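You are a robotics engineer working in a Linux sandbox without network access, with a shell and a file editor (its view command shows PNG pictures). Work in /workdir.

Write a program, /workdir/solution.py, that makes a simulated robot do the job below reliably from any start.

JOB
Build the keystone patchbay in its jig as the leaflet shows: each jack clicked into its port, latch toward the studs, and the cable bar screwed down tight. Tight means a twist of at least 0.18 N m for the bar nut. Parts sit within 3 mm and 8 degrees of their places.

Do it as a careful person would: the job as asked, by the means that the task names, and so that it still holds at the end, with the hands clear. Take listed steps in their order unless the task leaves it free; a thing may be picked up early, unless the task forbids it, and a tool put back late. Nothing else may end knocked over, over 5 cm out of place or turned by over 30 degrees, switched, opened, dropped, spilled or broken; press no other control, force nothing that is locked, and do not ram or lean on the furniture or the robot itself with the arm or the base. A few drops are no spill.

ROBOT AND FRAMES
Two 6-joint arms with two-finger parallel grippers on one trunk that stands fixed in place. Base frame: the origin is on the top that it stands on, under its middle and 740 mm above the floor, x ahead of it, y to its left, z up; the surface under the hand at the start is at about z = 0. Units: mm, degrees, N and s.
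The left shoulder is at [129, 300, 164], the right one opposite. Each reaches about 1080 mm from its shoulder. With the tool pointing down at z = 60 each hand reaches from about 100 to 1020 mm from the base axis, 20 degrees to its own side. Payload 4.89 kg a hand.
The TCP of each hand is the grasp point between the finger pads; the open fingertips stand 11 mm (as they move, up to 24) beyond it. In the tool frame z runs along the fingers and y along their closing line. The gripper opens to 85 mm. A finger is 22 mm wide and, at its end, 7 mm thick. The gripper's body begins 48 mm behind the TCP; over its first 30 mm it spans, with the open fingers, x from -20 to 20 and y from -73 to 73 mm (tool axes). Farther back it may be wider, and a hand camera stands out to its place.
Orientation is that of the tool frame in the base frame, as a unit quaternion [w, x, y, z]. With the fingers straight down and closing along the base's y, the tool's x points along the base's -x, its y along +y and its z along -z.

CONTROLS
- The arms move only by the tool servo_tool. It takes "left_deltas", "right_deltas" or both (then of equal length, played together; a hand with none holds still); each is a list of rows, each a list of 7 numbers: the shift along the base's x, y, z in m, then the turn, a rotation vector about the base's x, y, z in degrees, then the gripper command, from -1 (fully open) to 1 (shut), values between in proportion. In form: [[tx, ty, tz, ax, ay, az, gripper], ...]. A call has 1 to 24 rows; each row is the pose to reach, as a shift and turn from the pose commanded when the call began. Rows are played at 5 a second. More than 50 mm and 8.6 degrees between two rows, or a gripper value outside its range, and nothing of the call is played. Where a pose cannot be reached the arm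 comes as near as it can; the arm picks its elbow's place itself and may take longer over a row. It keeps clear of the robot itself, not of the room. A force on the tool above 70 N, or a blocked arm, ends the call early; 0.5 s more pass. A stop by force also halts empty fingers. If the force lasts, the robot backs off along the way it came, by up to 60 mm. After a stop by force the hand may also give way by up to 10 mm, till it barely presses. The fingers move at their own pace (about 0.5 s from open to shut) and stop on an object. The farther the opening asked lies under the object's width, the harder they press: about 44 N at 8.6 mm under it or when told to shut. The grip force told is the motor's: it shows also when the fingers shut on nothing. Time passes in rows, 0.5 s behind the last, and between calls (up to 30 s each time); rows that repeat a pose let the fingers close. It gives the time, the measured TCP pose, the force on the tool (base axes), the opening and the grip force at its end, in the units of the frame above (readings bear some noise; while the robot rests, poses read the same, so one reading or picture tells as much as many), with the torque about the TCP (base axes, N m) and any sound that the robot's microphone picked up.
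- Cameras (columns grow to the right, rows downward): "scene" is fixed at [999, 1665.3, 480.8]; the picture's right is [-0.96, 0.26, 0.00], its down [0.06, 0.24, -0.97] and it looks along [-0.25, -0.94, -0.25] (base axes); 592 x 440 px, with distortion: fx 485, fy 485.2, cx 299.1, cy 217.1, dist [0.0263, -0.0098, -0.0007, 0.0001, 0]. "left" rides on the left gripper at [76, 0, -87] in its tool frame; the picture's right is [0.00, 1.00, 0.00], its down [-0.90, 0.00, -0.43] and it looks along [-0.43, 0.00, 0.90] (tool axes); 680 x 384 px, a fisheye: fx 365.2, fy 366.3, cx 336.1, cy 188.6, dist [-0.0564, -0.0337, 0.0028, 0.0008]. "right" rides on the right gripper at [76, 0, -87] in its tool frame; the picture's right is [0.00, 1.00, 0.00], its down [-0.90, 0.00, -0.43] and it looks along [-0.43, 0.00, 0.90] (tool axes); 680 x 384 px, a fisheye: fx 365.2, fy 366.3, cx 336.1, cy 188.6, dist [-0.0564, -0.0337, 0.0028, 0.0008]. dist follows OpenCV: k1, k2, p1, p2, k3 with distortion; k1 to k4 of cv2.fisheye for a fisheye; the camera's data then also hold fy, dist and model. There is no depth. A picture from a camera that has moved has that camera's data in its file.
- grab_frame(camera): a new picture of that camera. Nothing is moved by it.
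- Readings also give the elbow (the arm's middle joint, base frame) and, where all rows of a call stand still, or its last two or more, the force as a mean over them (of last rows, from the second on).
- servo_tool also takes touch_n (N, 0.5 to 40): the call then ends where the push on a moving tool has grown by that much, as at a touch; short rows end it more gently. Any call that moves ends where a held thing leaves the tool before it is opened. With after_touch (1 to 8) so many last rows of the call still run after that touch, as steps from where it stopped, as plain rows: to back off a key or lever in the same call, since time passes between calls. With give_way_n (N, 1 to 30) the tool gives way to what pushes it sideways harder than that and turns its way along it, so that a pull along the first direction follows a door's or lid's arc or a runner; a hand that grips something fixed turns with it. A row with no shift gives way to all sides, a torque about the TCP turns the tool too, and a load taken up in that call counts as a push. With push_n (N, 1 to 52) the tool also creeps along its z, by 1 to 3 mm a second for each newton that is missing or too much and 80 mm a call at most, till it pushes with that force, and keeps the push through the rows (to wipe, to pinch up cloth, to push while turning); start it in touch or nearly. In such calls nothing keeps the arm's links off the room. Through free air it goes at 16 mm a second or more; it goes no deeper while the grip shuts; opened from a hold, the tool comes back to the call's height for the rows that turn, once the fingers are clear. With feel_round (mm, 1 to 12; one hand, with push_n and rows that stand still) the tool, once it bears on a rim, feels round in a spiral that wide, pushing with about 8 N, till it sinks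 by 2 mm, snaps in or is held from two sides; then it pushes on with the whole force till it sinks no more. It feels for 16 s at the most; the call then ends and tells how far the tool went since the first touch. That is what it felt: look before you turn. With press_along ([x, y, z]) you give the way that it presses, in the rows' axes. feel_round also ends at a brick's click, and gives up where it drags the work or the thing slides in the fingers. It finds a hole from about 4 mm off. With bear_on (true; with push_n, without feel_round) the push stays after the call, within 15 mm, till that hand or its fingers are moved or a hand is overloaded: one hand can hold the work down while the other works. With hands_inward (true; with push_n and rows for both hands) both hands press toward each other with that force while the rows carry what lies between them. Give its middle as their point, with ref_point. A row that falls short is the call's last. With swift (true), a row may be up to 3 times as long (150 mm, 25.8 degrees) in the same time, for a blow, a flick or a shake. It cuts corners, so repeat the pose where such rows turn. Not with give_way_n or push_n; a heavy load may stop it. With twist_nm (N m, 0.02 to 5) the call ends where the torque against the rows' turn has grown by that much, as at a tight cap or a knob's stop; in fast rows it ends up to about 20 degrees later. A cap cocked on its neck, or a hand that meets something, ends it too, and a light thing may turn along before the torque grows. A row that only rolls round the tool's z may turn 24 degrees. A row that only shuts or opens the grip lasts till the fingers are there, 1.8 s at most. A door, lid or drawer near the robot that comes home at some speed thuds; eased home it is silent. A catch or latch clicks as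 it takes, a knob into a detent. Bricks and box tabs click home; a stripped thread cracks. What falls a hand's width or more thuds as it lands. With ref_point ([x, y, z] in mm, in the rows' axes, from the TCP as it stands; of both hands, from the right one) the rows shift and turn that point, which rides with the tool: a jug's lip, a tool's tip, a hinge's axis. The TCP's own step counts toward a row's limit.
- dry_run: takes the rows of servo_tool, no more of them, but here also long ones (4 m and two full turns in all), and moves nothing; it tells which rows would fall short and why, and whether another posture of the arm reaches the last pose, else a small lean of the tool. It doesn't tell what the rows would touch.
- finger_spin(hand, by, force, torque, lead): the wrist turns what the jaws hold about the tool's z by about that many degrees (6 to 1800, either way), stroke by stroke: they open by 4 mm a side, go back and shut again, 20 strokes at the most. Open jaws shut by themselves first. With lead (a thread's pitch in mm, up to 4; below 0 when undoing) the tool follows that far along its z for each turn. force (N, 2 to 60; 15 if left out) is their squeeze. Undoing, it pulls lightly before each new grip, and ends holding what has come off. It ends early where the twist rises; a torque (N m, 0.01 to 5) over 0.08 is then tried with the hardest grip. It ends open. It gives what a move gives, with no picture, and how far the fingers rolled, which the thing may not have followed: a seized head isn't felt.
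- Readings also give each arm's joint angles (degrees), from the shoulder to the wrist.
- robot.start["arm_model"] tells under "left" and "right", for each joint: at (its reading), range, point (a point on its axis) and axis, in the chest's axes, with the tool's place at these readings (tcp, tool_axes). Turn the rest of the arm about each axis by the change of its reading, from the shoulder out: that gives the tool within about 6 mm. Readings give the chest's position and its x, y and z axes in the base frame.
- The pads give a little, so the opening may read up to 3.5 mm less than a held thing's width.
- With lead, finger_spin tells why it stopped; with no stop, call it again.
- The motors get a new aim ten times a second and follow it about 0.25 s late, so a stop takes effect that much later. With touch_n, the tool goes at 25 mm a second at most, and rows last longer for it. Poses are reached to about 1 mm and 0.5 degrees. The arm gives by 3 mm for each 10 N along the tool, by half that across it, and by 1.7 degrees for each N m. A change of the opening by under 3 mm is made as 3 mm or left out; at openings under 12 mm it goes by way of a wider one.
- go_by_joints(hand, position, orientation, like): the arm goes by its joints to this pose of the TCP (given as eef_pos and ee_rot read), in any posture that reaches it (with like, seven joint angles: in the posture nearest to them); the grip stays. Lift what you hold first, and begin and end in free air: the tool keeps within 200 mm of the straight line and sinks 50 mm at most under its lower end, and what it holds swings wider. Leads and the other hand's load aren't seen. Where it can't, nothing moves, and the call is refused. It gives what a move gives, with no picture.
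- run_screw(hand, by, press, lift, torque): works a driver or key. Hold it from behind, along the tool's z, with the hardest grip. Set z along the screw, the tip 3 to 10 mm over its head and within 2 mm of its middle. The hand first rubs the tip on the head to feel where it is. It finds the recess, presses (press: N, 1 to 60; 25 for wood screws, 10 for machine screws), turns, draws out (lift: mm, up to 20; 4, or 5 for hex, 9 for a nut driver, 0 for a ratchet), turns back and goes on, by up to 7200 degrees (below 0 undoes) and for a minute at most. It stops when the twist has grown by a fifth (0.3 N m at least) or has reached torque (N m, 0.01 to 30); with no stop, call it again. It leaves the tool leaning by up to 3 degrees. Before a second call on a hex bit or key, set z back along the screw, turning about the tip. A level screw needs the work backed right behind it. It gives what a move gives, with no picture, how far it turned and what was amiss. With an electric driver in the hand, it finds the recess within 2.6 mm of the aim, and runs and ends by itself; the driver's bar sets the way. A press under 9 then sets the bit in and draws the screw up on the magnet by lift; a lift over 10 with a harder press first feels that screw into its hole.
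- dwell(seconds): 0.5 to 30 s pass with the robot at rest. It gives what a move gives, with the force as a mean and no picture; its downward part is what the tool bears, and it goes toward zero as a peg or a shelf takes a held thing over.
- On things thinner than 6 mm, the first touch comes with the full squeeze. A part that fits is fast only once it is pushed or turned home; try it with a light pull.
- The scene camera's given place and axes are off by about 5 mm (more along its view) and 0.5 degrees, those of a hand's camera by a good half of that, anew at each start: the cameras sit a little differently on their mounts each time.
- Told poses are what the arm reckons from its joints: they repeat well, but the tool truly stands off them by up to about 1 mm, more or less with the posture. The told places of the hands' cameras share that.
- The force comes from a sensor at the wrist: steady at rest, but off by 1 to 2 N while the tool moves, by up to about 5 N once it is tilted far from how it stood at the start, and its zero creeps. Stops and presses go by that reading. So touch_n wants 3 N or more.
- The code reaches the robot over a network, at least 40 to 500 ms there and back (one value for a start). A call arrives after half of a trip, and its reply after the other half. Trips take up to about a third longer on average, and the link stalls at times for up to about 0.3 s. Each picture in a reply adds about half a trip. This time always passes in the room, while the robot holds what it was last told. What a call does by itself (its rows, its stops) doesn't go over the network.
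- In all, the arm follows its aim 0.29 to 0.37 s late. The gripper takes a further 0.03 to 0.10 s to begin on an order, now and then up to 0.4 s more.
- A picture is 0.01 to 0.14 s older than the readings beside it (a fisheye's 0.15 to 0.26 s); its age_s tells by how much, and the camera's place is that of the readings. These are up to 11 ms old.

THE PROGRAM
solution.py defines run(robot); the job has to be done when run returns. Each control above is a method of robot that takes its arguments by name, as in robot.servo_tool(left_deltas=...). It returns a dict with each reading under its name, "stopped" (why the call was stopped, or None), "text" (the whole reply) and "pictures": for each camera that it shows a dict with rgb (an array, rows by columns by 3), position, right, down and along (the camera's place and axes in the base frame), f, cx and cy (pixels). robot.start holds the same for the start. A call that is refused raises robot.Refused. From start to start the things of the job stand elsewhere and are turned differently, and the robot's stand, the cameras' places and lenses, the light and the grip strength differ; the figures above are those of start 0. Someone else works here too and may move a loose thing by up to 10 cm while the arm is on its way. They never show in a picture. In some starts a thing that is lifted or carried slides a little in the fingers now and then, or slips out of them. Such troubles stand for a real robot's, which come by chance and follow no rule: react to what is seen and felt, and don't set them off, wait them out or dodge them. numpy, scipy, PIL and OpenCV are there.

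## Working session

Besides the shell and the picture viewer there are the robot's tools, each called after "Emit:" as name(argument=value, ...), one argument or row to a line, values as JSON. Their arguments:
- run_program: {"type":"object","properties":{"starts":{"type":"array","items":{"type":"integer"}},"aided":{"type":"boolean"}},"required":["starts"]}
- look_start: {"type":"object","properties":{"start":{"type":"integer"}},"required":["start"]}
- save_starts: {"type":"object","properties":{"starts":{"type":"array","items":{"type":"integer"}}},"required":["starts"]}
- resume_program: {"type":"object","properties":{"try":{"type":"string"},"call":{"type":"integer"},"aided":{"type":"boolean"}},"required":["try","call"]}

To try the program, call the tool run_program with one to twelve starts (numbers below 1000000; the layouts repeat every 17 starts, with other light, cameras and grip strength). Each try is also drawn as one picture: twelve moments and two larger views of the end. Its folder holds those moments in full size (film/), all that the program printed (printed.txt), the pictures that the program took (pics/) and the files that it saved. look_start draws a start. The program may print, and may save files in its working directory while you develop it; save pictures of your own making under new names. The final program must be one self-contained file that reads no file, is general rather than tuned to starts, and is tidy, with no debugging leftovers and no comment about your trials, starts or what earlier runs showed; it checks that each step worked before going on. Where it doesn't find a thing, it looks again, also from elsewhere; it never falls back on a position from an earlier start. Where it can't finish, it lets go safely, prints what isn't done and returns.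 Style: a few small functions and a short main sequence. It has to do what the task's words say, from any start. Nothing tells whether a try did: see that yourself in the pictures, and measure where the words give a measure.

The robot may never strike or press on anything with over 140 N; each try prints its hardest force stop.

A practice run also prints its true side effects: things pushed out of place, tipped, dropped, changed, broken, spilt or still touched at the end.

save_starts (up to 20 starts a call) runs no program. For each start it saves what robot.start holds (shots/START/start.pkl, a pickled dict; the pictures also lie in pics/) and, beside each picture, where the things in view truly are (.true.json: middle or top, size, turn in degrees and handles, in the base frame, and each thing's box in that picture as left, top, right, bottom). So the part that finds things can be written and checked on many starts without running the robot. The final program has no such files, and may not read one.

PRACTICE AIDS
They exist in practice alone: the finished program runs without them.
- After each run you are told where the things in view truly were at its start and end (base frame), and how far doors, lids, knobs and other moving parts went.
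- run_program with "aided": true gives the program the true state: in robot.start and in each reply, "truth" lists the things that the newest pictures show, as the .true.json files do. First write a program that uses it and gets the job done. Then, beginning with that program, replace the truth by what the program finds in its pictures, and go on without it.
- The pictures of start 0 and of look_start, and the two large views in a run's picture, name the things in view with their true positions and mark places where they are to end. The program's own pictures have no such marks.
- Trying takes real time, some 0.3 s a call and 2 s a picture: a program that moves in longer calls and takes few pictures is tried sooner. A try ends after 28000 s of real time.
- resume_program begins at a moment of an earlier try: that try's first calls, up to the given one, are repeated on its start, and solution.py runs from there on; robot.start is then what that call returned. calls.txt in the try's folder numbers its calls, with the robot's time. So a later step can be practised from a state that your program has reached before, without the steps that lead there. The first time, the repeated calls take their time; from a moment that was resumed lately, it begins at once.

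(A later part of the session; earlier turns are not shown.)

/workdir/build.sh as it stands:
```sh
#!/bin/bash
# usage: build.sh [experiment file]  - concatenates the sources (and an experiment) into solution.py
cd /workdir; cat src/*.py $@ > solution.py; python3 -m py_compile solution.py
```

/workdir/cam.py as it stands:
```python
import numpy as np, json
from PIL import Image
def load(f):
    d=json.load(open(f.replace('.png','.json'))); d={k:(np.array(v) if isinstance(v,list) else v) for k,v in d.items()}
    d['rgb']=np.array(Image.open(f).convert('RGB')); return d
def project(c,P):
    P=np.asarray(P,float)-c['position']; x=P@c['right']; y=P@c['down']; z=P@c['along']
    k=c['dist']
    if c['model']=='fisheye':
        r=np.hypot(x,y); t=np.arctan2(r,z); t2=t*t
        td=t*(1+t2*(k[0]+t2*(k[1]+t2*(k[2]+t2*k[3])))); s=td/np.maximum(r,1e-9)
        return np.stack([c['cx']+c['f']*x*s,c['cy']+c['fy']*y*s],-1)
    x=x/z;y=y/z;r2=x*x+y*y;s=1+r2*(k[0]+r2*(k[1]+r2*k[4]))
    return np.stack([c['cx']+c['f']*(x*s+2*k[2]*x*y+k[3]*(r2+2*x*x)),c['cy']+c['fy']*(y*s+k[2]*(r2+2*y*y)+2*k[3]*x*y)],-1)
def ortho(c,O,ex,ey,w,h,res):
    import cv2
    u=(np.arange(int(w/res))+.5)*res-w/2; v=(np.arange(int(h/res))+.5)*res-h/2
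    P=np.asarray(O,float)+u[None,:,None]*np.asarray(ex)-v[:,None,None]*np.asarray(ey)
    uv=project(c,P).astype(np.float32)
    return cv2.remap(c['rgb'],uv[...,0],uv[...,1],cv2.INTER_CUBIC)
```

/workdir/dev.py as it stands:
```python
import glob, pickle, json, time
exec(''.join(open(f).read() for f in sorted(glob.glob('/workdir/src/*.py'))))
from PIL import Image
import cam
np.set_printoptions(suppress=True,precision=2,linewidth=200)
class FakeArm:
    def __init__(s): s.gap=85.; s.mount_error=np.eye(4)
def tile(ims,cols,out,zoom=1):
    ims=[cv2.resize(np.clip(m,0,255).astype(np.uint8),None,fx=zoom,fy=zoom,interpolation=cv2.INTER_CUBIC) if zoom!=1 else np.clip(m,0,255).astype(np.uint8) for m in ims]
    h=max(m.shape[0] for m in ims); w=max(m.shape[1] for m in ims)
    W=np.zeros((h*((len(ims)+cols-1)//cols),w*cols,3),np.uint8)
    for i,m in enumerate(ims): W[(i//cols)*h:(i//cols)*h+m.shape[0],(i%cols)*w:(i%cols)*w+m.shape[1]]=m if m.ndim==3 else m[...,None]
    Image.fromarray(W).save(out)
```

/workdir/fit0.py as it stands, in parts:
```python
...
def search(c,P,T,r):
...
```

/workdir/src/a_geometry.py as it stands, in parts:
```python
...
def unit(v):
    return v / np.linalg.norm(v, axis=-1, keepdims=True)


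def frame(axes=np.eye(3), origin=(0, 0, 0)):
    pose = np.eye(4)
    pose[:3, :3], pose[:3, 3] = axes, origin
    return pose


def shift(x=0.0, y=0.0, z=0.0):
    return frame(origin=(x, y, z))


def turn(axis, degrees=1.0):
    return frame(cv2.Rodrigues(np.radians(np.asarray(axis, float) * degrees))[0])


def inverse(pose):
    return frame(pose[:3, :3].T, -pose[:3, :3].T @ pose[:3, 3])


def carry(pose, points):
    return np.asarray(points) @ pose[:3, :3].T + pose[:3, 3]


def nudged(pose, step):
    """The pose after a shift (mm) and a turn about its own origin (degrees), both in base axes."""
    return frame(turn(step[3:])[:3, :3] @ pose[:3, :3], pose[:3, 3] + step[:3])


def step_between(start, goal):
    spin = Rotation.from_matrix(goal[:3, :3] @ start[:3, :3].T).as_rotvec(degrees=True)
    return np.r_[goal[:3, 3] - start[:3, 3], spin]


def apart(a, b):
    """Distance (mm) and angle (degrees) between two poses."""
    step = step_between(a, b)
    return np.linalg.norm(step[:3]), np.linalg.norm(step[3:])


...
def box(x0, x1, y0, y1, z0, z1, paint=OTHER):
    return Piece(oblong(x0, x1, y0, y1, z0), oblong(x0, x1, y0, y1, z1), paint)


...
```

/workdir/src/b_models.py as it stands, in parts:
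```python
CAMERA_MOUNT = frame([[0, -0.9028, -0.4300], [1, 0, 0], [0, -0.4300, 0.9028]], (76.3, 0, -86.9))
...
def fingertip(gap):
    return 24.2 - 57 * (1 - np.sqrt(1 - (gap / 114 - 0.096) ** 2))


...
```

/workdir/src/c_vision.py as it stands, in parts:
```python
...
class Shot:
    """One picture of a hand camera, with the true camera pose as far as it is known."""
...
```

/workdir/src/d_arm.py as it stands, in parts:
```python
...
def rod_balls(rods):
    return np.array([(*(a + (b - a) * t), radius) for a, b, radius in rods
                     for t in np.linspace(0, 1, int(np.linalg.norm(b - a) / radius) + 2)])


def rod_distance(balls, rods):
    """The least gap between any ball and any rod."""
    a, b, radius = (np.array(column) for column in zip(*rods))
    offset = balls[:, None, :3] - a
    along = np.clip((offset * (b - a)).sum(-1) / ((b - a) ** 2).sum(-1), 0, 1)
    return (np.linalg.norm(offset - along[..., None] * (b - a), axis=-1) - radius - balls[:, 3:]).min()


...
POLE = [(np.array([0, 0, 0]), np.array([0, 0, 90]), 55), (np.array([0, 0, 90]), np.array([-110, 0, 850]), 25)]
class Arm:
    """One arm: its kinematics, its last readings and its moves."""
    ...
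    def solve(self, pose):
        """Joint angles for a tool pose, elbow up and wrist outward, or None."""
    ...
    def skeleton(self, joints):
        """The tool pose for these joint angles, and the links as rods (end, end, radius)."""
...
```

```bash
cd /workdir && cat > t_dry.py <<'E'
from dev import *
import re
class Rb: start=pickle.load(open('shots/0/start.pkl','rb'))
L=Arm(Rb,'left');R=Arm(Rb,'right');L.other=R;R.other=L
D=pickle.load(open('runs/006_start0/dry.pkl','rb'))
def hb(gap):
    tip, half = fingertip(gap), gap / 2
    finger = [(x, half + 3.5, tip - 3, 3.5) for x in (-8, 0, 8)]
    finger += [(x, half + 6.5, tip - back, 6.5) for x in (-5, 5) for back in (11, 19, 27, 35)]
    knuckle, crank = np.array([half + 25, tip - 45]), np.array([57 + gap / 14, -62 - gap / 4])
    finger += [(x, *(knuckle + (crank - knuckle) * t), 9) for x in (-5, 5) for t in (0, 1 / 3, 2 / 3, 1)]
    finger += [(x, y, z, 10) for x in (-10, 10) for y, z in ((half + 10, tip - 47), (half / 2 + 14, -55))]
    finger = np.array(finger)
    body = [(0, y, z, 22) for y in (-20, 20) for z in (-70, -88)] + [(0, 0, z, 42) for z in (-115, -138, -160)]
    body += [(-42, 0, -92, 17), (-42, 0, -110, 17), (55, 0, -112, 14), (81, 0, -97, 22)]
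    return np.vstack([finger, finger * (1, -1, 1, 1), body])
def cats(A,pose):
    q=A.solve(pose)
    if q is None: return None
    _,rods=A.skeleton(q); h=hb(40); h[:,:3]=carry(pose,h[:,:3]); w=rod_balls(rods[5:])
    o=A.other.skeleton(A.other.joints)[1]
    out={f'h{i}':rod_distance(h,[rods[i]]) for i in range(5)}
    out.update({f'w{i}':rod_distance(w,[rods[i]]) for i in range(3)})
    out['hf']=rod_distance(h,POLE[:1]); out['hp']=rod_distance(h,POLE[1:]); out['wp']=rod_distance(w,POLE); out['o']=rod_distance(np.vstack([h,rod_balls(rods[2:])]),o)
    return out
ok=[];bad=[]
for d in D:
    A=L if d['arm']=='left' else R; A.other.joints=d['other']; t=d['text']
    if 'every row' in t: ok.append(cats(A,d['poses'][-1]))
    else:
        m=re.search(r'\(row (\d+): ([^;]*); short by ([\d.]+) mm and ([\d.]+)',t)
        r=int(m[1])
        if 'meet' in m[2] and r>12 and float(m[4])<3:
            c=cats(A,d['poses'][r-1]); c0=cats(A,d['poses'][r-2])
            if c and c0: bad.append((c,c0,m[2],float(m[3]),d['arm']))
print(len(ok),len(bad))
for k in ok[0]: print(k,np.sort([o[k] for o in ok])[:8].round())
for c,c0,w,s,a in sorted(bad,key=lambda b:min(b[0],key=b[0].get)):
    ks=sorted(c,key=c.get)[:3]; print(a,w[19:],s,[(k,round(c[k]),round(c0[k])) for k in ks])
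E
python3 t_dry.py
```

```text
103 97
h0 [24. 26. 27. 28. 28. 32. 34. 36.]
h1 [11. 14. 15. 20. 20. 22. 24. 29.]
h2 [40. 42. 44. 45. 46. 47. 47. 51.]
h3 [315. 344. 346. 348. 352. 353. 367. 368.]
h4 [16. 18. 23. 23. 26. 27. 32. 32.]
w0 [34. 39. 42. 48. 52. 54. 55. 56.]
w1 [48. 51. 52. 56. 56. 56. 57. 62.]
w2 [43. 47. 50. 50. 54. 54. 55. 55.]
hf [-22. -15.  -9.  -8.  -8.  -8.  -8.  -7.]
hp [ 3.  4. 18. 19. 20. 21. 22. 25.]
wp [16. 16. 23. 26. 27. 30. 31. 38.]
o [12. 13. 14. 15. 16. 16. 18. 18.]
left the robot's body 3.0 [('h0', 26, 31), ('h1', 57, 56), ('h4', 59, 61)]
left the robot's body 7.0 [('h0', 40, 45), ('h1', 41, 43), ('h2', 51, 54)]
left the robot's body 12.0 [('h0', 30, 34), ('h1', 35, 36), ('h2', 52, 53)]
left the robot's body 5.0 [('h0', 24, 29), ('h1', 43, 50), ('h2', 70, 75)]
left the robot's body 10.0 [('h0', 41, 44), ('h1', 48, 50), ('h4', 53, 54)]
left the robot's body 12.0 [('h0', 38, 41), ('h4', 44, 45), ('h1', 65, 68)]
left the robot's body 4.0 [('h0', 31, 35), ('h1', 32, 33), ('h2', 49, 52)]
left the robot's body 9.0 [('h1', 14, 19), ('h2', 28, 33), ('w0', 75, 85)]
left the robot's body 7.0 [('h1', 7, 14), ('h2', 27, 33), ('h0', 35, 38)]
left the robot's body 11.0 [('h1', 10, 17), ('h2', 20, 27), ('h0', 82, 83)]
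left the robot's body 4.0 [('h1', 16, 22), ('h2', 28, 34), ('h0', 63, 66)]
left the robot's body 6.0 [('h1', 20, 21), ('h2', 30, 32), ('w0', 51, 59)]
left the robot's body 11.0 [('h1', 39, 42), ('h0', 43, 48), ('h2', 51, 54)]
left the robot's body 6.0 [('h1', 11, 18), ('h2', 27, 33), ('h0', 41, 44)]
left the robot's body 6.0 [('h1', 34, 36), ('h0', 41, 48), ('h2', 44, 46)]
left the robot's body 6.0 [('h1', 8, 16), ('h2', 28, 35), ('h0', 39, 43)]
left the robot's body 11.0 [('h1', 11, 18), ('h2', 21, 27), ('h0', 49, 53)]
left the robot's body 9.0 [('h1', 26, 33), ('h0', 28, 31), ('h2', 41, 47)]
left the robot's body 5.0 [('h1', 14, 20), ('h2', 29, 35), ('h0', 53, 56)]
left the robot's body 12.0 [('h1', 10, 17), ('h2', 27, 33), ('h0', 36, 40)]
left the robot's body 5.0 [('h1', 40, 43), ('h2', 51, 54), ('h0', 64, 67)]
left the robot's body 11.0 [('h4', 35, 35), ('h0', 45, 48), ('w0', 50, 59)]
left the robot's body 10.0 [('hf', -5, -3), ('hp', 27, 27), ('wp', 77, 85)]
left the robot's body 10.0 [('hf', -16, -13), ('hp', 7, 7), ('wp', 38, 39)]
left the robot's body 5.0 [('hf', 5, 7), ('hp', 39, 41), ('o', 77, 77)]
left the robot's body 7.0 [('hf', -19, -15), ('hp', 6, 8), ('wp', 25, 26)]
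left the robot's body 6.0 [('hf', 1, 3), ('hp', 33, 33), ('wp', 84, 91)]
left the robot's body 9.0 [('hf', -15, -13), ('hp', 15, 16), ('wp', 41, 42)]
left the robot's body 12.0 [('hf', -1, 2), ('hp', 33, 33), ('wp', 78, 80)]
right the robot's body 6.0 [('hf', -3, 0), ('hp', 29, 30), ('w2', 82, 80)]
right the robot's body 6.0 [('hf', 8, 11), ('hp', 54, 54), ('w2', 94, 94)]
right the robot's body 7.0 [('hf', -1, 0), ('hp', 30, 31), ('wp', 78, 81)]
right the other arm 7.0 [('hf', 0, 2), ('hp', 29, 32), ('wp', 74, 81)]
right the other arm 10.0 [('hf', 19, 24), ('hp', 48, 52), ('o', 61, 59)]
right the robot's body 4.0 [('hf', -5, -4), ('hp', 25, 26), ('wp', 80, 87)]
right the robot's body 8.0 [('hf', -11, -8), ('hp', 30, 29), ('w2', 67, 68)]
right the robot's body 4.0 [('hf', -14, -10), ('hp', 12, 15), ('w2', 46, 46)]
right the robot's body 4.0 [('hf', -17, -15), ('hp', 6, 8), ('wp', 53, 56)]
right the robot's body 5.0 [('hf', -2, 0), ('hp', 28, 30), ('w2', 59, 56)]
right the robot's body 10.0 [('hf', -6, -2), ('hp', 26, 29), ('w2', 61, 59)]
right the robot's body 12.0 [('hf', -10, -7), ('hp', 22, 23), ('w2', 70, 70)]
right the robot's body 12.0 [('hf', -6, -5), ('hp', 24, 25), ('w2', 63, 63)]
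right the other arm 7.0 [('hf', 34, 38), ('o', 46, 42), ('hp', 65, 68)]
right the robot's body 10.0 [('hf', -14, -9), ('hp', 15, 17), ('w2', 74, 76)]
right the robot's body 9.0 [('hf', 18, 21), ('w0', 32, 35), ('w2', 35, 39)]
right the other arm 10.0 [('hf', 23, 27), ('hp', 50, 53), ('o', 64, 62)]
right the robot's body 6.0 [('hf', 5, 8), ('hp', 38, 38), ('w2', 48, 48)]
right the other arm 11.0 [('o', 20, 26), ('h4', 138, 139), ('wp', 237, 238)]
right the other arm 5.0 [('o', 17, 18), ('h4', 130, 130), ('hf', 214, 216)]
right the other arm 5.0 [('o', 13, 14), ('h4', 129, 129), ('wp', 248, 251)]
right the other arm 10.0 [('o', 9, 15), ('h4', 140, 141), ('wp', 285, 288)]
right the other arm 11.0 [('o', 16, 18), ('h4', 137, 137), ('wp', 241, 245)]
right the other arm 4.0 [('o', 30, 31), ('h4', 133, 133), ('wp', 215, 216)]
right the other arm 8.0 [('o', 13, 15), ('h4', 134, 134), ('w2', 290, 290)]
right the other arm 5.0 [('o', 11, 12), ('h4', 140, 140), ('w2', 292, 292)]
right the other arm 10.0 [('o', 6, 9), ('h4', 140, 140), ('w2', 291, 291)]
right the other arm 5.0 [('o', 29, 31), ('h4', 123, 123), ('wp', 165, 166)]
right the other arm 6.0 [('o', 16, 17), ('h4', 136, 136), ('wp', 241, 247)]
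right the other arm 8.0 [('o', 16, 18), ('h4', 139, 139), ('wp', 228, 233)]
right the other arm 12.0 [('o', 12, 13), ('h4', 129, 129), ('wp', 246, 248)]
right the other arm 6.0 [('o', 12, 16), ('h4', 141, 141), ('w2', 291, 291)]
right the other arm 5.0 [('o', 12, 16), ('h4', 139, 139), ('w2', 291, 291)]
right the other arm 7.0 [('o', 25, 27), ('h4', 134, 134), ('wp', 223, 226)]
right the other arm 12.0 [('o', 20, 20), ('h4', 130, 130), ('hf', 205, 207)]
right the other arm 5.0 [('o', 14, 16), ('h4', 130, 130), ('wp', 230, 234)]
right the other arm 11.0 [('o', 24, 24), ('h4', 126, 126), ('wp', 223, 226)]
right the other arm 5.0 [('o', 14, 16), ('h4', 134, 134), ('w2', 290, 290)]
right the other arm 4.0 [('o', 12, 17), ('h4', 141, 141), ('wp', 286, 291)]
right the other arm 8.0 [('o', 18, 20), ('h4', 139, 139), ('wp', 252, 255)]
right the other arm 11.0 [('o', 13, 15), ('h4', 139, 139), ('wp', 262, 265)]
right the other arm 11.0 [('o', 8, 13), ('h4', 139, 139), ('wp', 287, 290)]
right the other arm 10.0 [('o', 10, 14), ('h4', 138, 138), ('w2', 292, 292)]
right the other arm 5.0 [('o', 20, 21), ('h4', 141, 141), ('wp', 249, 254)]
right the other arm 8.0 [('o', 8, 10), ('h4', 139, 139), ('wp', 249, 252)]
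right the other arm 11.0 [('o', 25, 27), ('h4', 118, 118), ('wp', 141, 140)]
right the other arm 7.0 [('o', 11, 16), ('h4', 140, 140), ('w2', 294, 293)]
right the other arm 9.0 [('o', 12, 14), ('h4', 139, 139), ('w2', 290, 290)]
right the other arm 9.0 [('o', 10, 15), ('h4', 139, 139), ('wp', 271, 274)]
right the other arm 8.0 [('o', 9, 15), ('h4', 135, 135), ('w2', 294, 294)]
right the other arm 5.0 [('o', 10, 11), ('h4', 140, 140), ('wp', 234, 240)]
right the other arm 10.0 [('o', 19, 22), ('h4', 140, 140), ('wp', 247, 251)]
right the other arm 3.0 [('o', 12, 18), ('h4', 134, 134), ('wp', 256, 257)]
right the other arm 10.0 [('o', 15, 16), ('h4', 139, 139), ('wp', 233, 237)]
right the other arm 11.0 [('o', 20, 21), ('h4', 129, 129), ('wp', 236, 238)]
right the other arm 6.0 [('o', 12, 14), ('h4', 139, 139), ('w2', 290, 290)]
left the robot's body 9.0 [('w0', 26, 35), ('w2', 31, 40), ('w1', 35, 45)]
left the robot's body 6.0 [('w0', 27, 36), ('w2', 38, 47), ('h1', 40, 39)]
left the robot's body 4.0 [('w0', 30, 37), ('w2', 39, 47), ('w1', 44, 52)]
left the robot's body 9.0 [('w0', 25, 33), ('w2', 34, 43), ('w1', 38, 48)]
left the robot's body 11.0 [('w0', 22, 30), ('w2', 32, 40), ('w1', 36, 45)]
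left the robot's body 10.0 [('w0', 23, 32), ('w2', 34, 43), ('w1', 38, 48)]
left the robot's body 11.0 [('w0', 23, 31), ('w2', 32, 41), ('w1', 37, 46)]
left the robot's body 9.0 [('w0', 27, 34), ('w2', 34, 42), ('w1', 38, 46)]
left the robot's body 11.0 [('w0', 22, 32), ('w2', 30, 40), ('w1', 34, 44)]
left the robot's body 5.0 [('w0', 28, 36), ('w2', 37, 45), ('w1', 42, 50)]
left the robot's body 9.0 [('w0', 26, 33), ('w2', 33, 41), ('w1', 37, 45)]
right the robot's body 5.0 [('w0', 32, 35), ('w2', 37, 40), ('w1', 39, 43)]
```

```bash
cd /workdir && cat > src/d_arm.py <<'E'


# ---------------------------------------------------------------- clearances

class Trouble(Exception):
    """A step did not go as planned."""


@functools.lru_cache(None)
def hand_balls(gap):
    """Balls (x, y, z, radius in the tool frame) that cover the fingers, the gripper and its camera."""
    tip, half = fingertip(gap), gap / 2
    knuckle, crank = np.array([half + 25, tip - 45]), np.array([57 + gap / 14, -62 - gap / 4])
    finger = [(x, half + 3.5, tip - 3, 3.5) for x in (-8, -3, 3, 8)]
    finger += [(x, half + 6.5, tip - back, 6.5) for x in (-5, 5) for back in (12, 20, 28, 36)]
    finger += [(x, *(knuckle + (crank - knuckle) * t), 9) for x in (-5, 5) for t in (0, 1 / 3, 2 / 3, 1)]
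    finger += [(x, y, z, 10) for x in (-10, 10) for y, z in ((half + 10, tip - 47), (half / 2 + 14, -55))]
    body = [(0, y, z, 22) for y in (-20, 20) for z in (-70, -88)] + [(0, 0, z, 42) for z in (-115, -138, -160)]
    camera = [(-42, 0, -92, 17), (-42, 0, -110, 17), (55, 0, -112, 14), (81, 0, -97, 22)]
    return np.vstack([finger, np.multiply(finger, (1, -1, 1, 1)), body, camera])


def placed(balls, pose):
    return np.c_[carry(pose, balls[:, :3]), balls[:, 3]]


def rod_balls(rods):
    return np.vstack([np.linspace((*a, radius), (*b, radius), int(np.linalg.norm(b - a) / radius) + 2)
                      for a, b, radius in rods])


def rod_distance(balls, rods):
    """The least gap between any ball and any rod."""
    a, b, radius = (np.array(column) for column in zip(*rods))
    offset = balls[:, None, :3] - a
    along = np.clip((offset * (b - a)).sum(-1) / ((b - a) ** 2).sum(-1), 0, 1)
    return (np.linalg.norm(offset - along[..., None] * (b - a), axis=-1) - radius - balls[:, 3:]).min()


class Room:
    """Boxes to keep clear of, each given as a pose and two opposite corners."""

    def __init__(self, boxes):
        boxes = [(inverse(pose @ shift(*np.mean(corners, 0))), np.ptp(corners, axis=0) / 2)
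                 for pose, corners in boxes]
        self.into, self.half = (np.array(column) for column in zip(*boxes))

    def clearance(self, balls):
        """The least gap between any ball and any box."""
        beyond = np.abs(balls[:, :3] @ self.into[:, :3, :3].transpose(0, 2, 1) + self.into[:, None, :3, 3])
        beyond -= self.half[:, None]
        gaps = np.linalg.norm(np.maximum(beyond, 0), axis=-1) + np.minimum(beyond.max(-1), 0)
        return (gaps - balls[:, 3]).min()


# ---------------------------------------------------------------- arms

UPPER_ARM, FOREARM, WRIST_SIDE, WRIST_LINK, TOOL_LENGTH = 425, 392, 134, 100, 242
TRUNK = [(np.array([0, 0, 0]), np.array([0, 0, 90]), 55), (np.array([0, 0, 90]), np.array([-110, 0, 850]), 28)]
SELF_MARGIN = 28


def line(start, goal, pace=40.0):
    """Poses on the straight way to a goal, at most pace mm apart."""
    step = step_between(start, goal)
    count = int(max(np.linalg.norm(step[:3]) / pace, np.linalg.norm(step[3:]) / 7)) + 1
    return [nudged(start, step * (i + 1) / count) for i in range(count)]


def pointing(point, yaw, lean=0.0):
    """A tool pose at a point: fingers down, camera on the side opposite yaw, leaning to that side."""
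    return shift(*point) @ turn(Z, yaw) @ turn(Y, 180 - lean)


class Arm:
    """One arm: its kinematics, its last readings and its moves."""

    def __init__(self, robot, name):
        self.robot, self.name, self.side = robot, name, 1 if name == "left" else -1
        model = robot.start["arm_model"][name]
        self.shoulder = np.add(robot.start["chest position"], model["point"][0])
        self.limits = np.delete(model["range"], 2, 0) + (2, -2)
        self.mount_error, self.calibrated = np.eye(4), False
        self.opening = 85.0
        self.read(robot.start)

    def read(self, reply):
        w, x, y, z = reply[self.name + "_ee_rot"]
        self.pose = frame(Rotation.from_quat([x, y, z, w]).as_matrix(), reply[self.name + "_eef_pos"])
        self.joints = np.delete(reply[self.name + "_joint angles"], 2)
        self.gap = reply[self.name + "_finger_gap"]
        self.force = np.array(reply[self.name + "_wrist_force"], float)
        self.reply = reply

    def solve(self, pose):
        """Joint angles for a tool pose, elbow up and wrist outward, or None."""
        along = pose[:3, 2]
        wrist = pose[:3, 3] - TOOL_LENGTH * along - self.shoulder
        radius = np.hypot(wrist[0], wrist[1])
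        if radius < WRIST_SIDE + 5:
            return None
        swing = np.arctan2(wrist[1], wrist[0]) + self.side * np.arcsin(WRIST_SIDE / radius)
        out, left = np.array([np.cos(swing), np.sin(swing), 0]), np.array([-np.sin(swing), np.cos(swing), 0])
        link = unit(np.array([-along[2] * left[1], along[2] * left[0], along @ out]))
        reach, rise = (wrist - WRIST_LINK * link) @ np.array([out, Z]).T
        cosine = (reach ** 2 + rise ** 2 - UPPER_ARM ** 2 - FOREARM ** 2) / (2 * UPPER_ARM * FOREARM)
        if abs(cosine) > 1:
            return None
        elbow = np.arccos(cosine)
        lift = np.arctan2(reach, rise) - np.arctan2(FOREARM * np.sin(elbow), UPPER_ARM + FOREARM * cosine)
        joints = np.degrees([-self.side * swing, lift, elbow, lift + elbow + np.arctan2(link[2], link @ out),
                             np.arccos(-self.side * along @ left),
                             np.arctan2(-self.side * link @ pose[:3, 1], -link @ pose[:3, 0])])
        fits = (joints > self.limits[:, 0]).all() and (joints < self.limits[:, 1]).all()
        return joints if fits and joints[2] > 15 and 20 < joints[4] < 160 else None

    def skeleton(self, joints):
        """The tool pose for these joint angles, and the links as rods (end, end, radius)."""
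        swing, lift, elbow, pitch, yaw, roll = np.radians(joints)
        out = np.array([np.cos(swing), -self.side * np.sin(swing), 0])
        inward = self.side * np.array([out[1], -out[0], 0])
        bend = self.shoulder + UPPER_ARM * (np.sin(lift) * out + np.cos(lift) * Z)
        end = bend + FOREARM * (np.sin(lift + elbow) * out + np.cos(lift + elbow) * Z)
        dip = lift + elbow - pitch
        link, up = np.cos(dip) * out - np.sin(dip) * Z, np.sin(dip) * out + np.cos(dip) * Z
        along = np.cos(yaw) * inward - np.sin(yaw) * up
        knuckle = end + WRIST_SIDE * inward
        wrist = knuckle + WRIST_LINK * link
        across = self.side * (np.sin(yaw) * inward + np.cos(yaw) * up)
        axes = [self.side * np.sin(roll) * across - np.cos(roll) * link,
                -self.side * np.sin(roll) * link - np.cos(roll) * across, along]
        rods = [(self.shoulder * (1, 1, 0), self.shoulder + 20 * Z, 64),
                (self.shoulder + 38 * inward, self.shoulder + 158 * inward, 56),
                (self.shoulder + 138 * inward, bend + 138 * inward, 50),
                (bend + 27 * inward, bend + 147 * inward, 57),
                (bend + 7 * inward, end + 7 * inward, 36),
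                (end - 13 * inward, knuckle, 44),
                (knuckle - 10 * link, wrist + 10 * link, 44),
                (wrist - 20 * along, wrist + 80 * along, 44)]
        return frame(np.array(axes).T, wrist + TOOL_LENGTH * along), rods

    def clearances(self, joints, room, other):
        """How far the arm stays from the rest of the robot (the other arm given as rods) and from the room."""
        pose, rods = self.skeleton(joints)
        hand, wrist = placed(hand_balls(40), pose), rod_balls(rods[5:])
        whole = np.vstack([hand, wrist, rod_balls(rods[2:5])])
        robot = min(rod_distance(hand, rods[:5]), rod_distance(wrist, rods[:3]), rod_distance(whole, other))
        return min(robot - SELF_MARGIN, rod_distance(whole, TRUNK)), room.clearance(whole)

    def swing(self, start, goal):
        """Joint angles on the way from start to goal, close enough together to be rows."""
        count = 1
        while True:
            path = np.linspace(start, goal, count + 1)
            poses = [self.skeleton(joints)[0] for joints in path]
            excess = max(np.max(np.divide(apart(a, b), (42, 7.2))) for a, b in zip(poses, poses[1:]))
            if excess <= 1:
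                return list(path[1:])
            count = int(count * excess) + 1

    def rows(self, poses):
        """The rows for these poses; their turns grow steadily, also past half a turn."""
        rows, last = [], np.zeros(3)
        for pose in poses:
            step = step_between(self.pose, pose)
            other_way = step[3:] * (1 - 360 / max(np.linalg.norm(step[3:]), 1e-6))
            last = min(step[3:], other_way, key=lambda spin: np.linalg.norm(spin - last))
            rows.append([*(step[:3] / 1000), *last, 1 - self.opening / 42.5])
        return rows

    def rehearse(self, poses):
        """Whether the robot finds all of these poses in reach, one after the other."""
        rows = self.rows(poses)
        picks = np.linspace(0, len(rows) - 1, min(len(rows), 24)).round().astype(int)
        try:
            return "fall short" not in self.robot.dry_run(**{self.name + "_deltas": [rows[i] for i in picks]})["text"]
        except self.robot.Refused:
            return False

    def servo(self, poses, opening=None, **options):
        """One call through these tool poses; the reason if it was stopped."""
        self.opening = self.opening if opening is None else opening
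        self.read(self.robot.servo_tool(**{self.name + "_deltas": self.rows(poses)}, **options))
        return self.reply["stopped"]

    def follow(self, poses, opening=None):
        """Run through tool poses in free air."""
        for first in range(0, len(poses), 22):
            stretch = poses[first:first + 22]
            stopped = self.servo(stretch + stretch[-1:], opening)
            if stopped or apart(self.pose, stretch[-1])[0] > 7:
                raise Trouble(f"the {self.name} arm did not get through: {stopped or 'it fell short'}")

    def move(self, goal, opening=None, pace=40.0):
        self.follow(line(self.pose, goal, pace), opening)

    def shoot(self):
        return Shot(self.robot.grab_frame(camera=self.name)["pictures"][self.name], self)
E
sed -i '1i import functools\n' src/a_geometry.py
cat > ex_common.py <<'E'


import pickle, re, time
np.set_printoptions(suppress=True,precision=2,linewidth=200)
def keep(s,tag):
    pickle.dump(dict(lens=s.lens,gap=s.gap,name=s.arm.name,pose=s.arm.pose),open(f'{tag}.pkl','wb')); return s
def jgo(A,goal,opening=None):
    q=goal if np.ndim(goal)==1 else A.solve(goal)
    if q is None: print('no ik',goal[:3,3]); return False
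    poses=[A.skeleton(j)[0] for j in A.swing(A.joints,q)]
    if np.ndim(goal)==2: poses[-1]=goal
    if not A.rehearse(poses): print('rehearse fails',A.name,poses[-1][:3,3]); return False
    A.follow(poses,opening); return True
def arms(robot):
    L=Arm(robot,'left'); R=Arm(robot,'right'); L.other=R; R.other=L; return L,R
def viewing(target,yaw,lean,dist):
    pose=pointing((0,0,0),yaw,lean); c=pose@CAMERA_MOUNT
    return shift(*(np.array(target)-dist*c[:3,2]-c[:3,3]))@pose
PARK={'left':np.array([-160,-5,98,93,90,-100.]),'right':np.array([-35,-5,98,93,90,0.])}
def say(A,tag,goal=None):
    r=A.reply; n=A.name
    print(tag,'t',r['time_s'],'pos',A.pose[:3,3],'err',None if goal is None else step_between(goal,A.pose),'F',A.force,'T',r[n+'_wrist_torque'],'gap',A.gap,'grip',r[n+'_grip_force'],'stop',r['stopped'],[l for l in r['text'].split('\n') if 'sound' in l.lower() or 'heard' in l.lower()])
E
cat > ex2.py <<'E'
def run(robot):
    L,R=arms(robot); P=shift(298.2,376.2,0)@turn(Z,-135)
    R.move(shift(0,0,370-R.pose[2,3])@R.pose); jgo(R,PARK['right'])
    k=0
    for x,yaw,lean,d in [(-40,0,0,260),(-40,-90,0,240),(-40,90,-10,240),(-40,180,-15,240),(-60,135,-20,200),(-60,-45,10,200),(-80,45,10,190),(-80,-135,-20,200)]:
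        if jgo(L,viewing(carry(P,[x,0,16]),yaw,lean,d)): keep(L.shoot(),f'c{k}'); k+=1
    J=np.array([372,555,17.]); k=0
    for yaw,lean,d in [(-120,-25,170),(-120,15,150),(-28,20,150),(62,20,150),(152,20,150),(152,-25,160),(-75,15,150),(17,15,150)]:
        if jgo(L,viewing(J,yaw,lean,d)): keep(L.shoot(),f'j{k}'); k+=1
    spot=carry(P,[-160,70,0])
    for op in (25,50,85):
        g=pointing((spot[0],spot[1],8+fingertip(op)+8),0); jgo(L,shift(0,0,50)@g,op); L.move(g); say(L,'above',g)
        L.servo(line(g,shift(0,0,-14)@g,1),touch_n=3); say(L,'touch'); print(L.reply['text'] if op==25 else '')
        L.read(robot.dwell(seconds=.5)); say(L,'dwell')
        for i in range(2):
            L.servo([shift(0,0,-2)@L.pose]*3); say(L,'press')
        L.move(g); say(L,'back',g);L.move(shift(0,0,50)@g)
    print(L.reply.keys())
E
./build.sh ex_common.py ex2.py
```

```text
(no output)
```

Emit:
run_program(
  starts=[0],
  aided=true,
)

```text
start 0: the program crashed; ended at 74 s after 56 calls; force stops 1, the hardest at 70 N; side effects: pp spacer0 is still touched; picture: runs/007_start0/film.png
truly, at the start (base frame, mm): spacer tube middle [469.0, 469.0, 25.0], turned -79.0 degrees; spacer tube middle [534.0, 310.0, 25.0], turned -91.0 degrees; cable bar middle [390.0, 284.0, 23.0], turned -135.0 degrees; panel jack middle [372.0, 555.0, 17.0], turned -169.0 degrees; panel jack middle [488.0, 252.0, 17.0], turned 98.0 degrees; panel jack middle [583.0, 533.0, 17.0], turned -146.0 degrees; panel jack middle [219.0, 56.0, 17.0], turned 55.0 degrees; panel jack middle [499.0, 678.0, 9.0], turned 4.0 degrees; panel jack middle [529.0, 639.0, 13.0], turned 45.0 degrees; panel jack middle [163.0, 263.0, 17.0], turned -110.0 degrees; panel jack middle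 [120.0, 207.0, 18.0], turned -83.0 degrees; bar nut middle [293.0, 158.0, 16.0], turned -115.0 degrees; bar nut middle [61.0, 75.0, 8.0], turned -117.0 degrees; patchbay leaflet middle [535.0, 99.0, 133.0], turned -136.0 degrees; keystone panel middle [298.0, 376.0, 35.0], turned -135.0 degrees; patchbay kit board middle [348.0, 327.0, 10.0], turned -135.0 degrees
truly, at the end (base frame, mm): spacer tube middle [469.0, 469.0, 25.0], turned -79.0 degrees; spacer tube middle [534.0, 310.0, 25.0], turned -91.0 degrees; cable bar middle [390.0, 284.0, 23.0], turned -135.0 degrees; panel jack middle [372.0, 555.0, 17.0], turned -170.0 degrees; panel jack middle [488.0, 252.0, 17.0], turned 96.0 degrees; panel jack middle [583.0, 533.0, 17.0], turned -147.0 degrees; panel jack middle [219.0, 56.0, 17.0], turned 55.0 degrees; panel jack middle [499.0, 678.0, 9.0], turned 4.0 degrees; panel jack middle [529.0, 639.0, 13.0], turned 45.0 degrees; panel jack middle [163.0, 263.0, 17.0], turned -109.0 degrees; panel jack middle [120.0, 207.0, 18.0], turned -83.0 degrees; bar nut middle [61.0, 75.0, 8.0], turned -117.0 degrees; patchbay kit board middle [348.0, 327.0, 10.0], turned -135.0 degrees; keystone panel middle [298.0, 376.0, 35.0], turned -135.0 degrees; white network lead middle [616.0, 700.0, 3.0]; blue network lead middle [567.0, 749.0, 3.0]
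rehearse fails left [356.48 528.12  75.99]
Traceback (most recent call last):
  File "solution.py", line 468, in run
    g=pointing((spot[0],spot[1],8+fingertip(op)+8),0); jgo(L,shift(0,0,50)@g,op); L.move(g); say(L,'above',g)
                                                                                  ~~~~~~^^^
  File "solution.py", line 431, in move
    self.follow(line(self.pose, goal, pace), opening)
    ~~~~~~~~~~~^^^^^^^^^^^^^^^^^^^^^^^^^^^^^^^^^^^^^^
  File "solution.py", line 428, in follow
    raise Trouble(f"the {self.name} arm did not get through: {stopped or 'it fell short'}")
<run_path>.Trouble: the left arm did not get through: stopped in row 3 (left hand): the force on the tool passed its limit at 70 N (the readings are from after the stop); the commanded pose is now the measured one
```

```bash
cd /workdir && cat runs/007_start0/printed.txt | cut -c1-600 | head -60; cat > t_v.py <<'E'
from dev import *
import sys
fs=sys.argv[2:]
tile([pickle.load(open(f,'rb'))['lens']['rgb'] for f in fs],int(sys.argv[1]),'v/a.png')
E
python3 t_v.py 3 runs/007_start0/c*.pkl runs/007_start0/j*.pkl
```

```text
rehearse fails left [356.48 528.12  75.99]
Traceback (most recent call last):
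  File "solution.py", line 468, in run
    g=pointing((spot[0],spot[1],8+fingertip(op)+8),0); jgo(L,shift(0,0,50)@g,op); L.move(g); say(L,'above',g)
                                                                                  ~~~~~~^^^
  File "solution.py", line 431, in move
    self.follow(line(self.pose, goal, pace), opening)
    ~~~~~~~~~~~^^^^^^^^^^^^^^^^^^^^^^^^^^^^^^^^^^^^^^
  File "solution.py", line 428, in follow
    raise Trouble(f"the {self.name} arm did not get through: {stopped or 'it fell short'}")
<run_path>.Trouble: the left arm did not get through: stopped in row 3 (left hand): the force on the tool passed its limit at 70 N (the readings are from after the stop); the commanded pose is now the measured one
```

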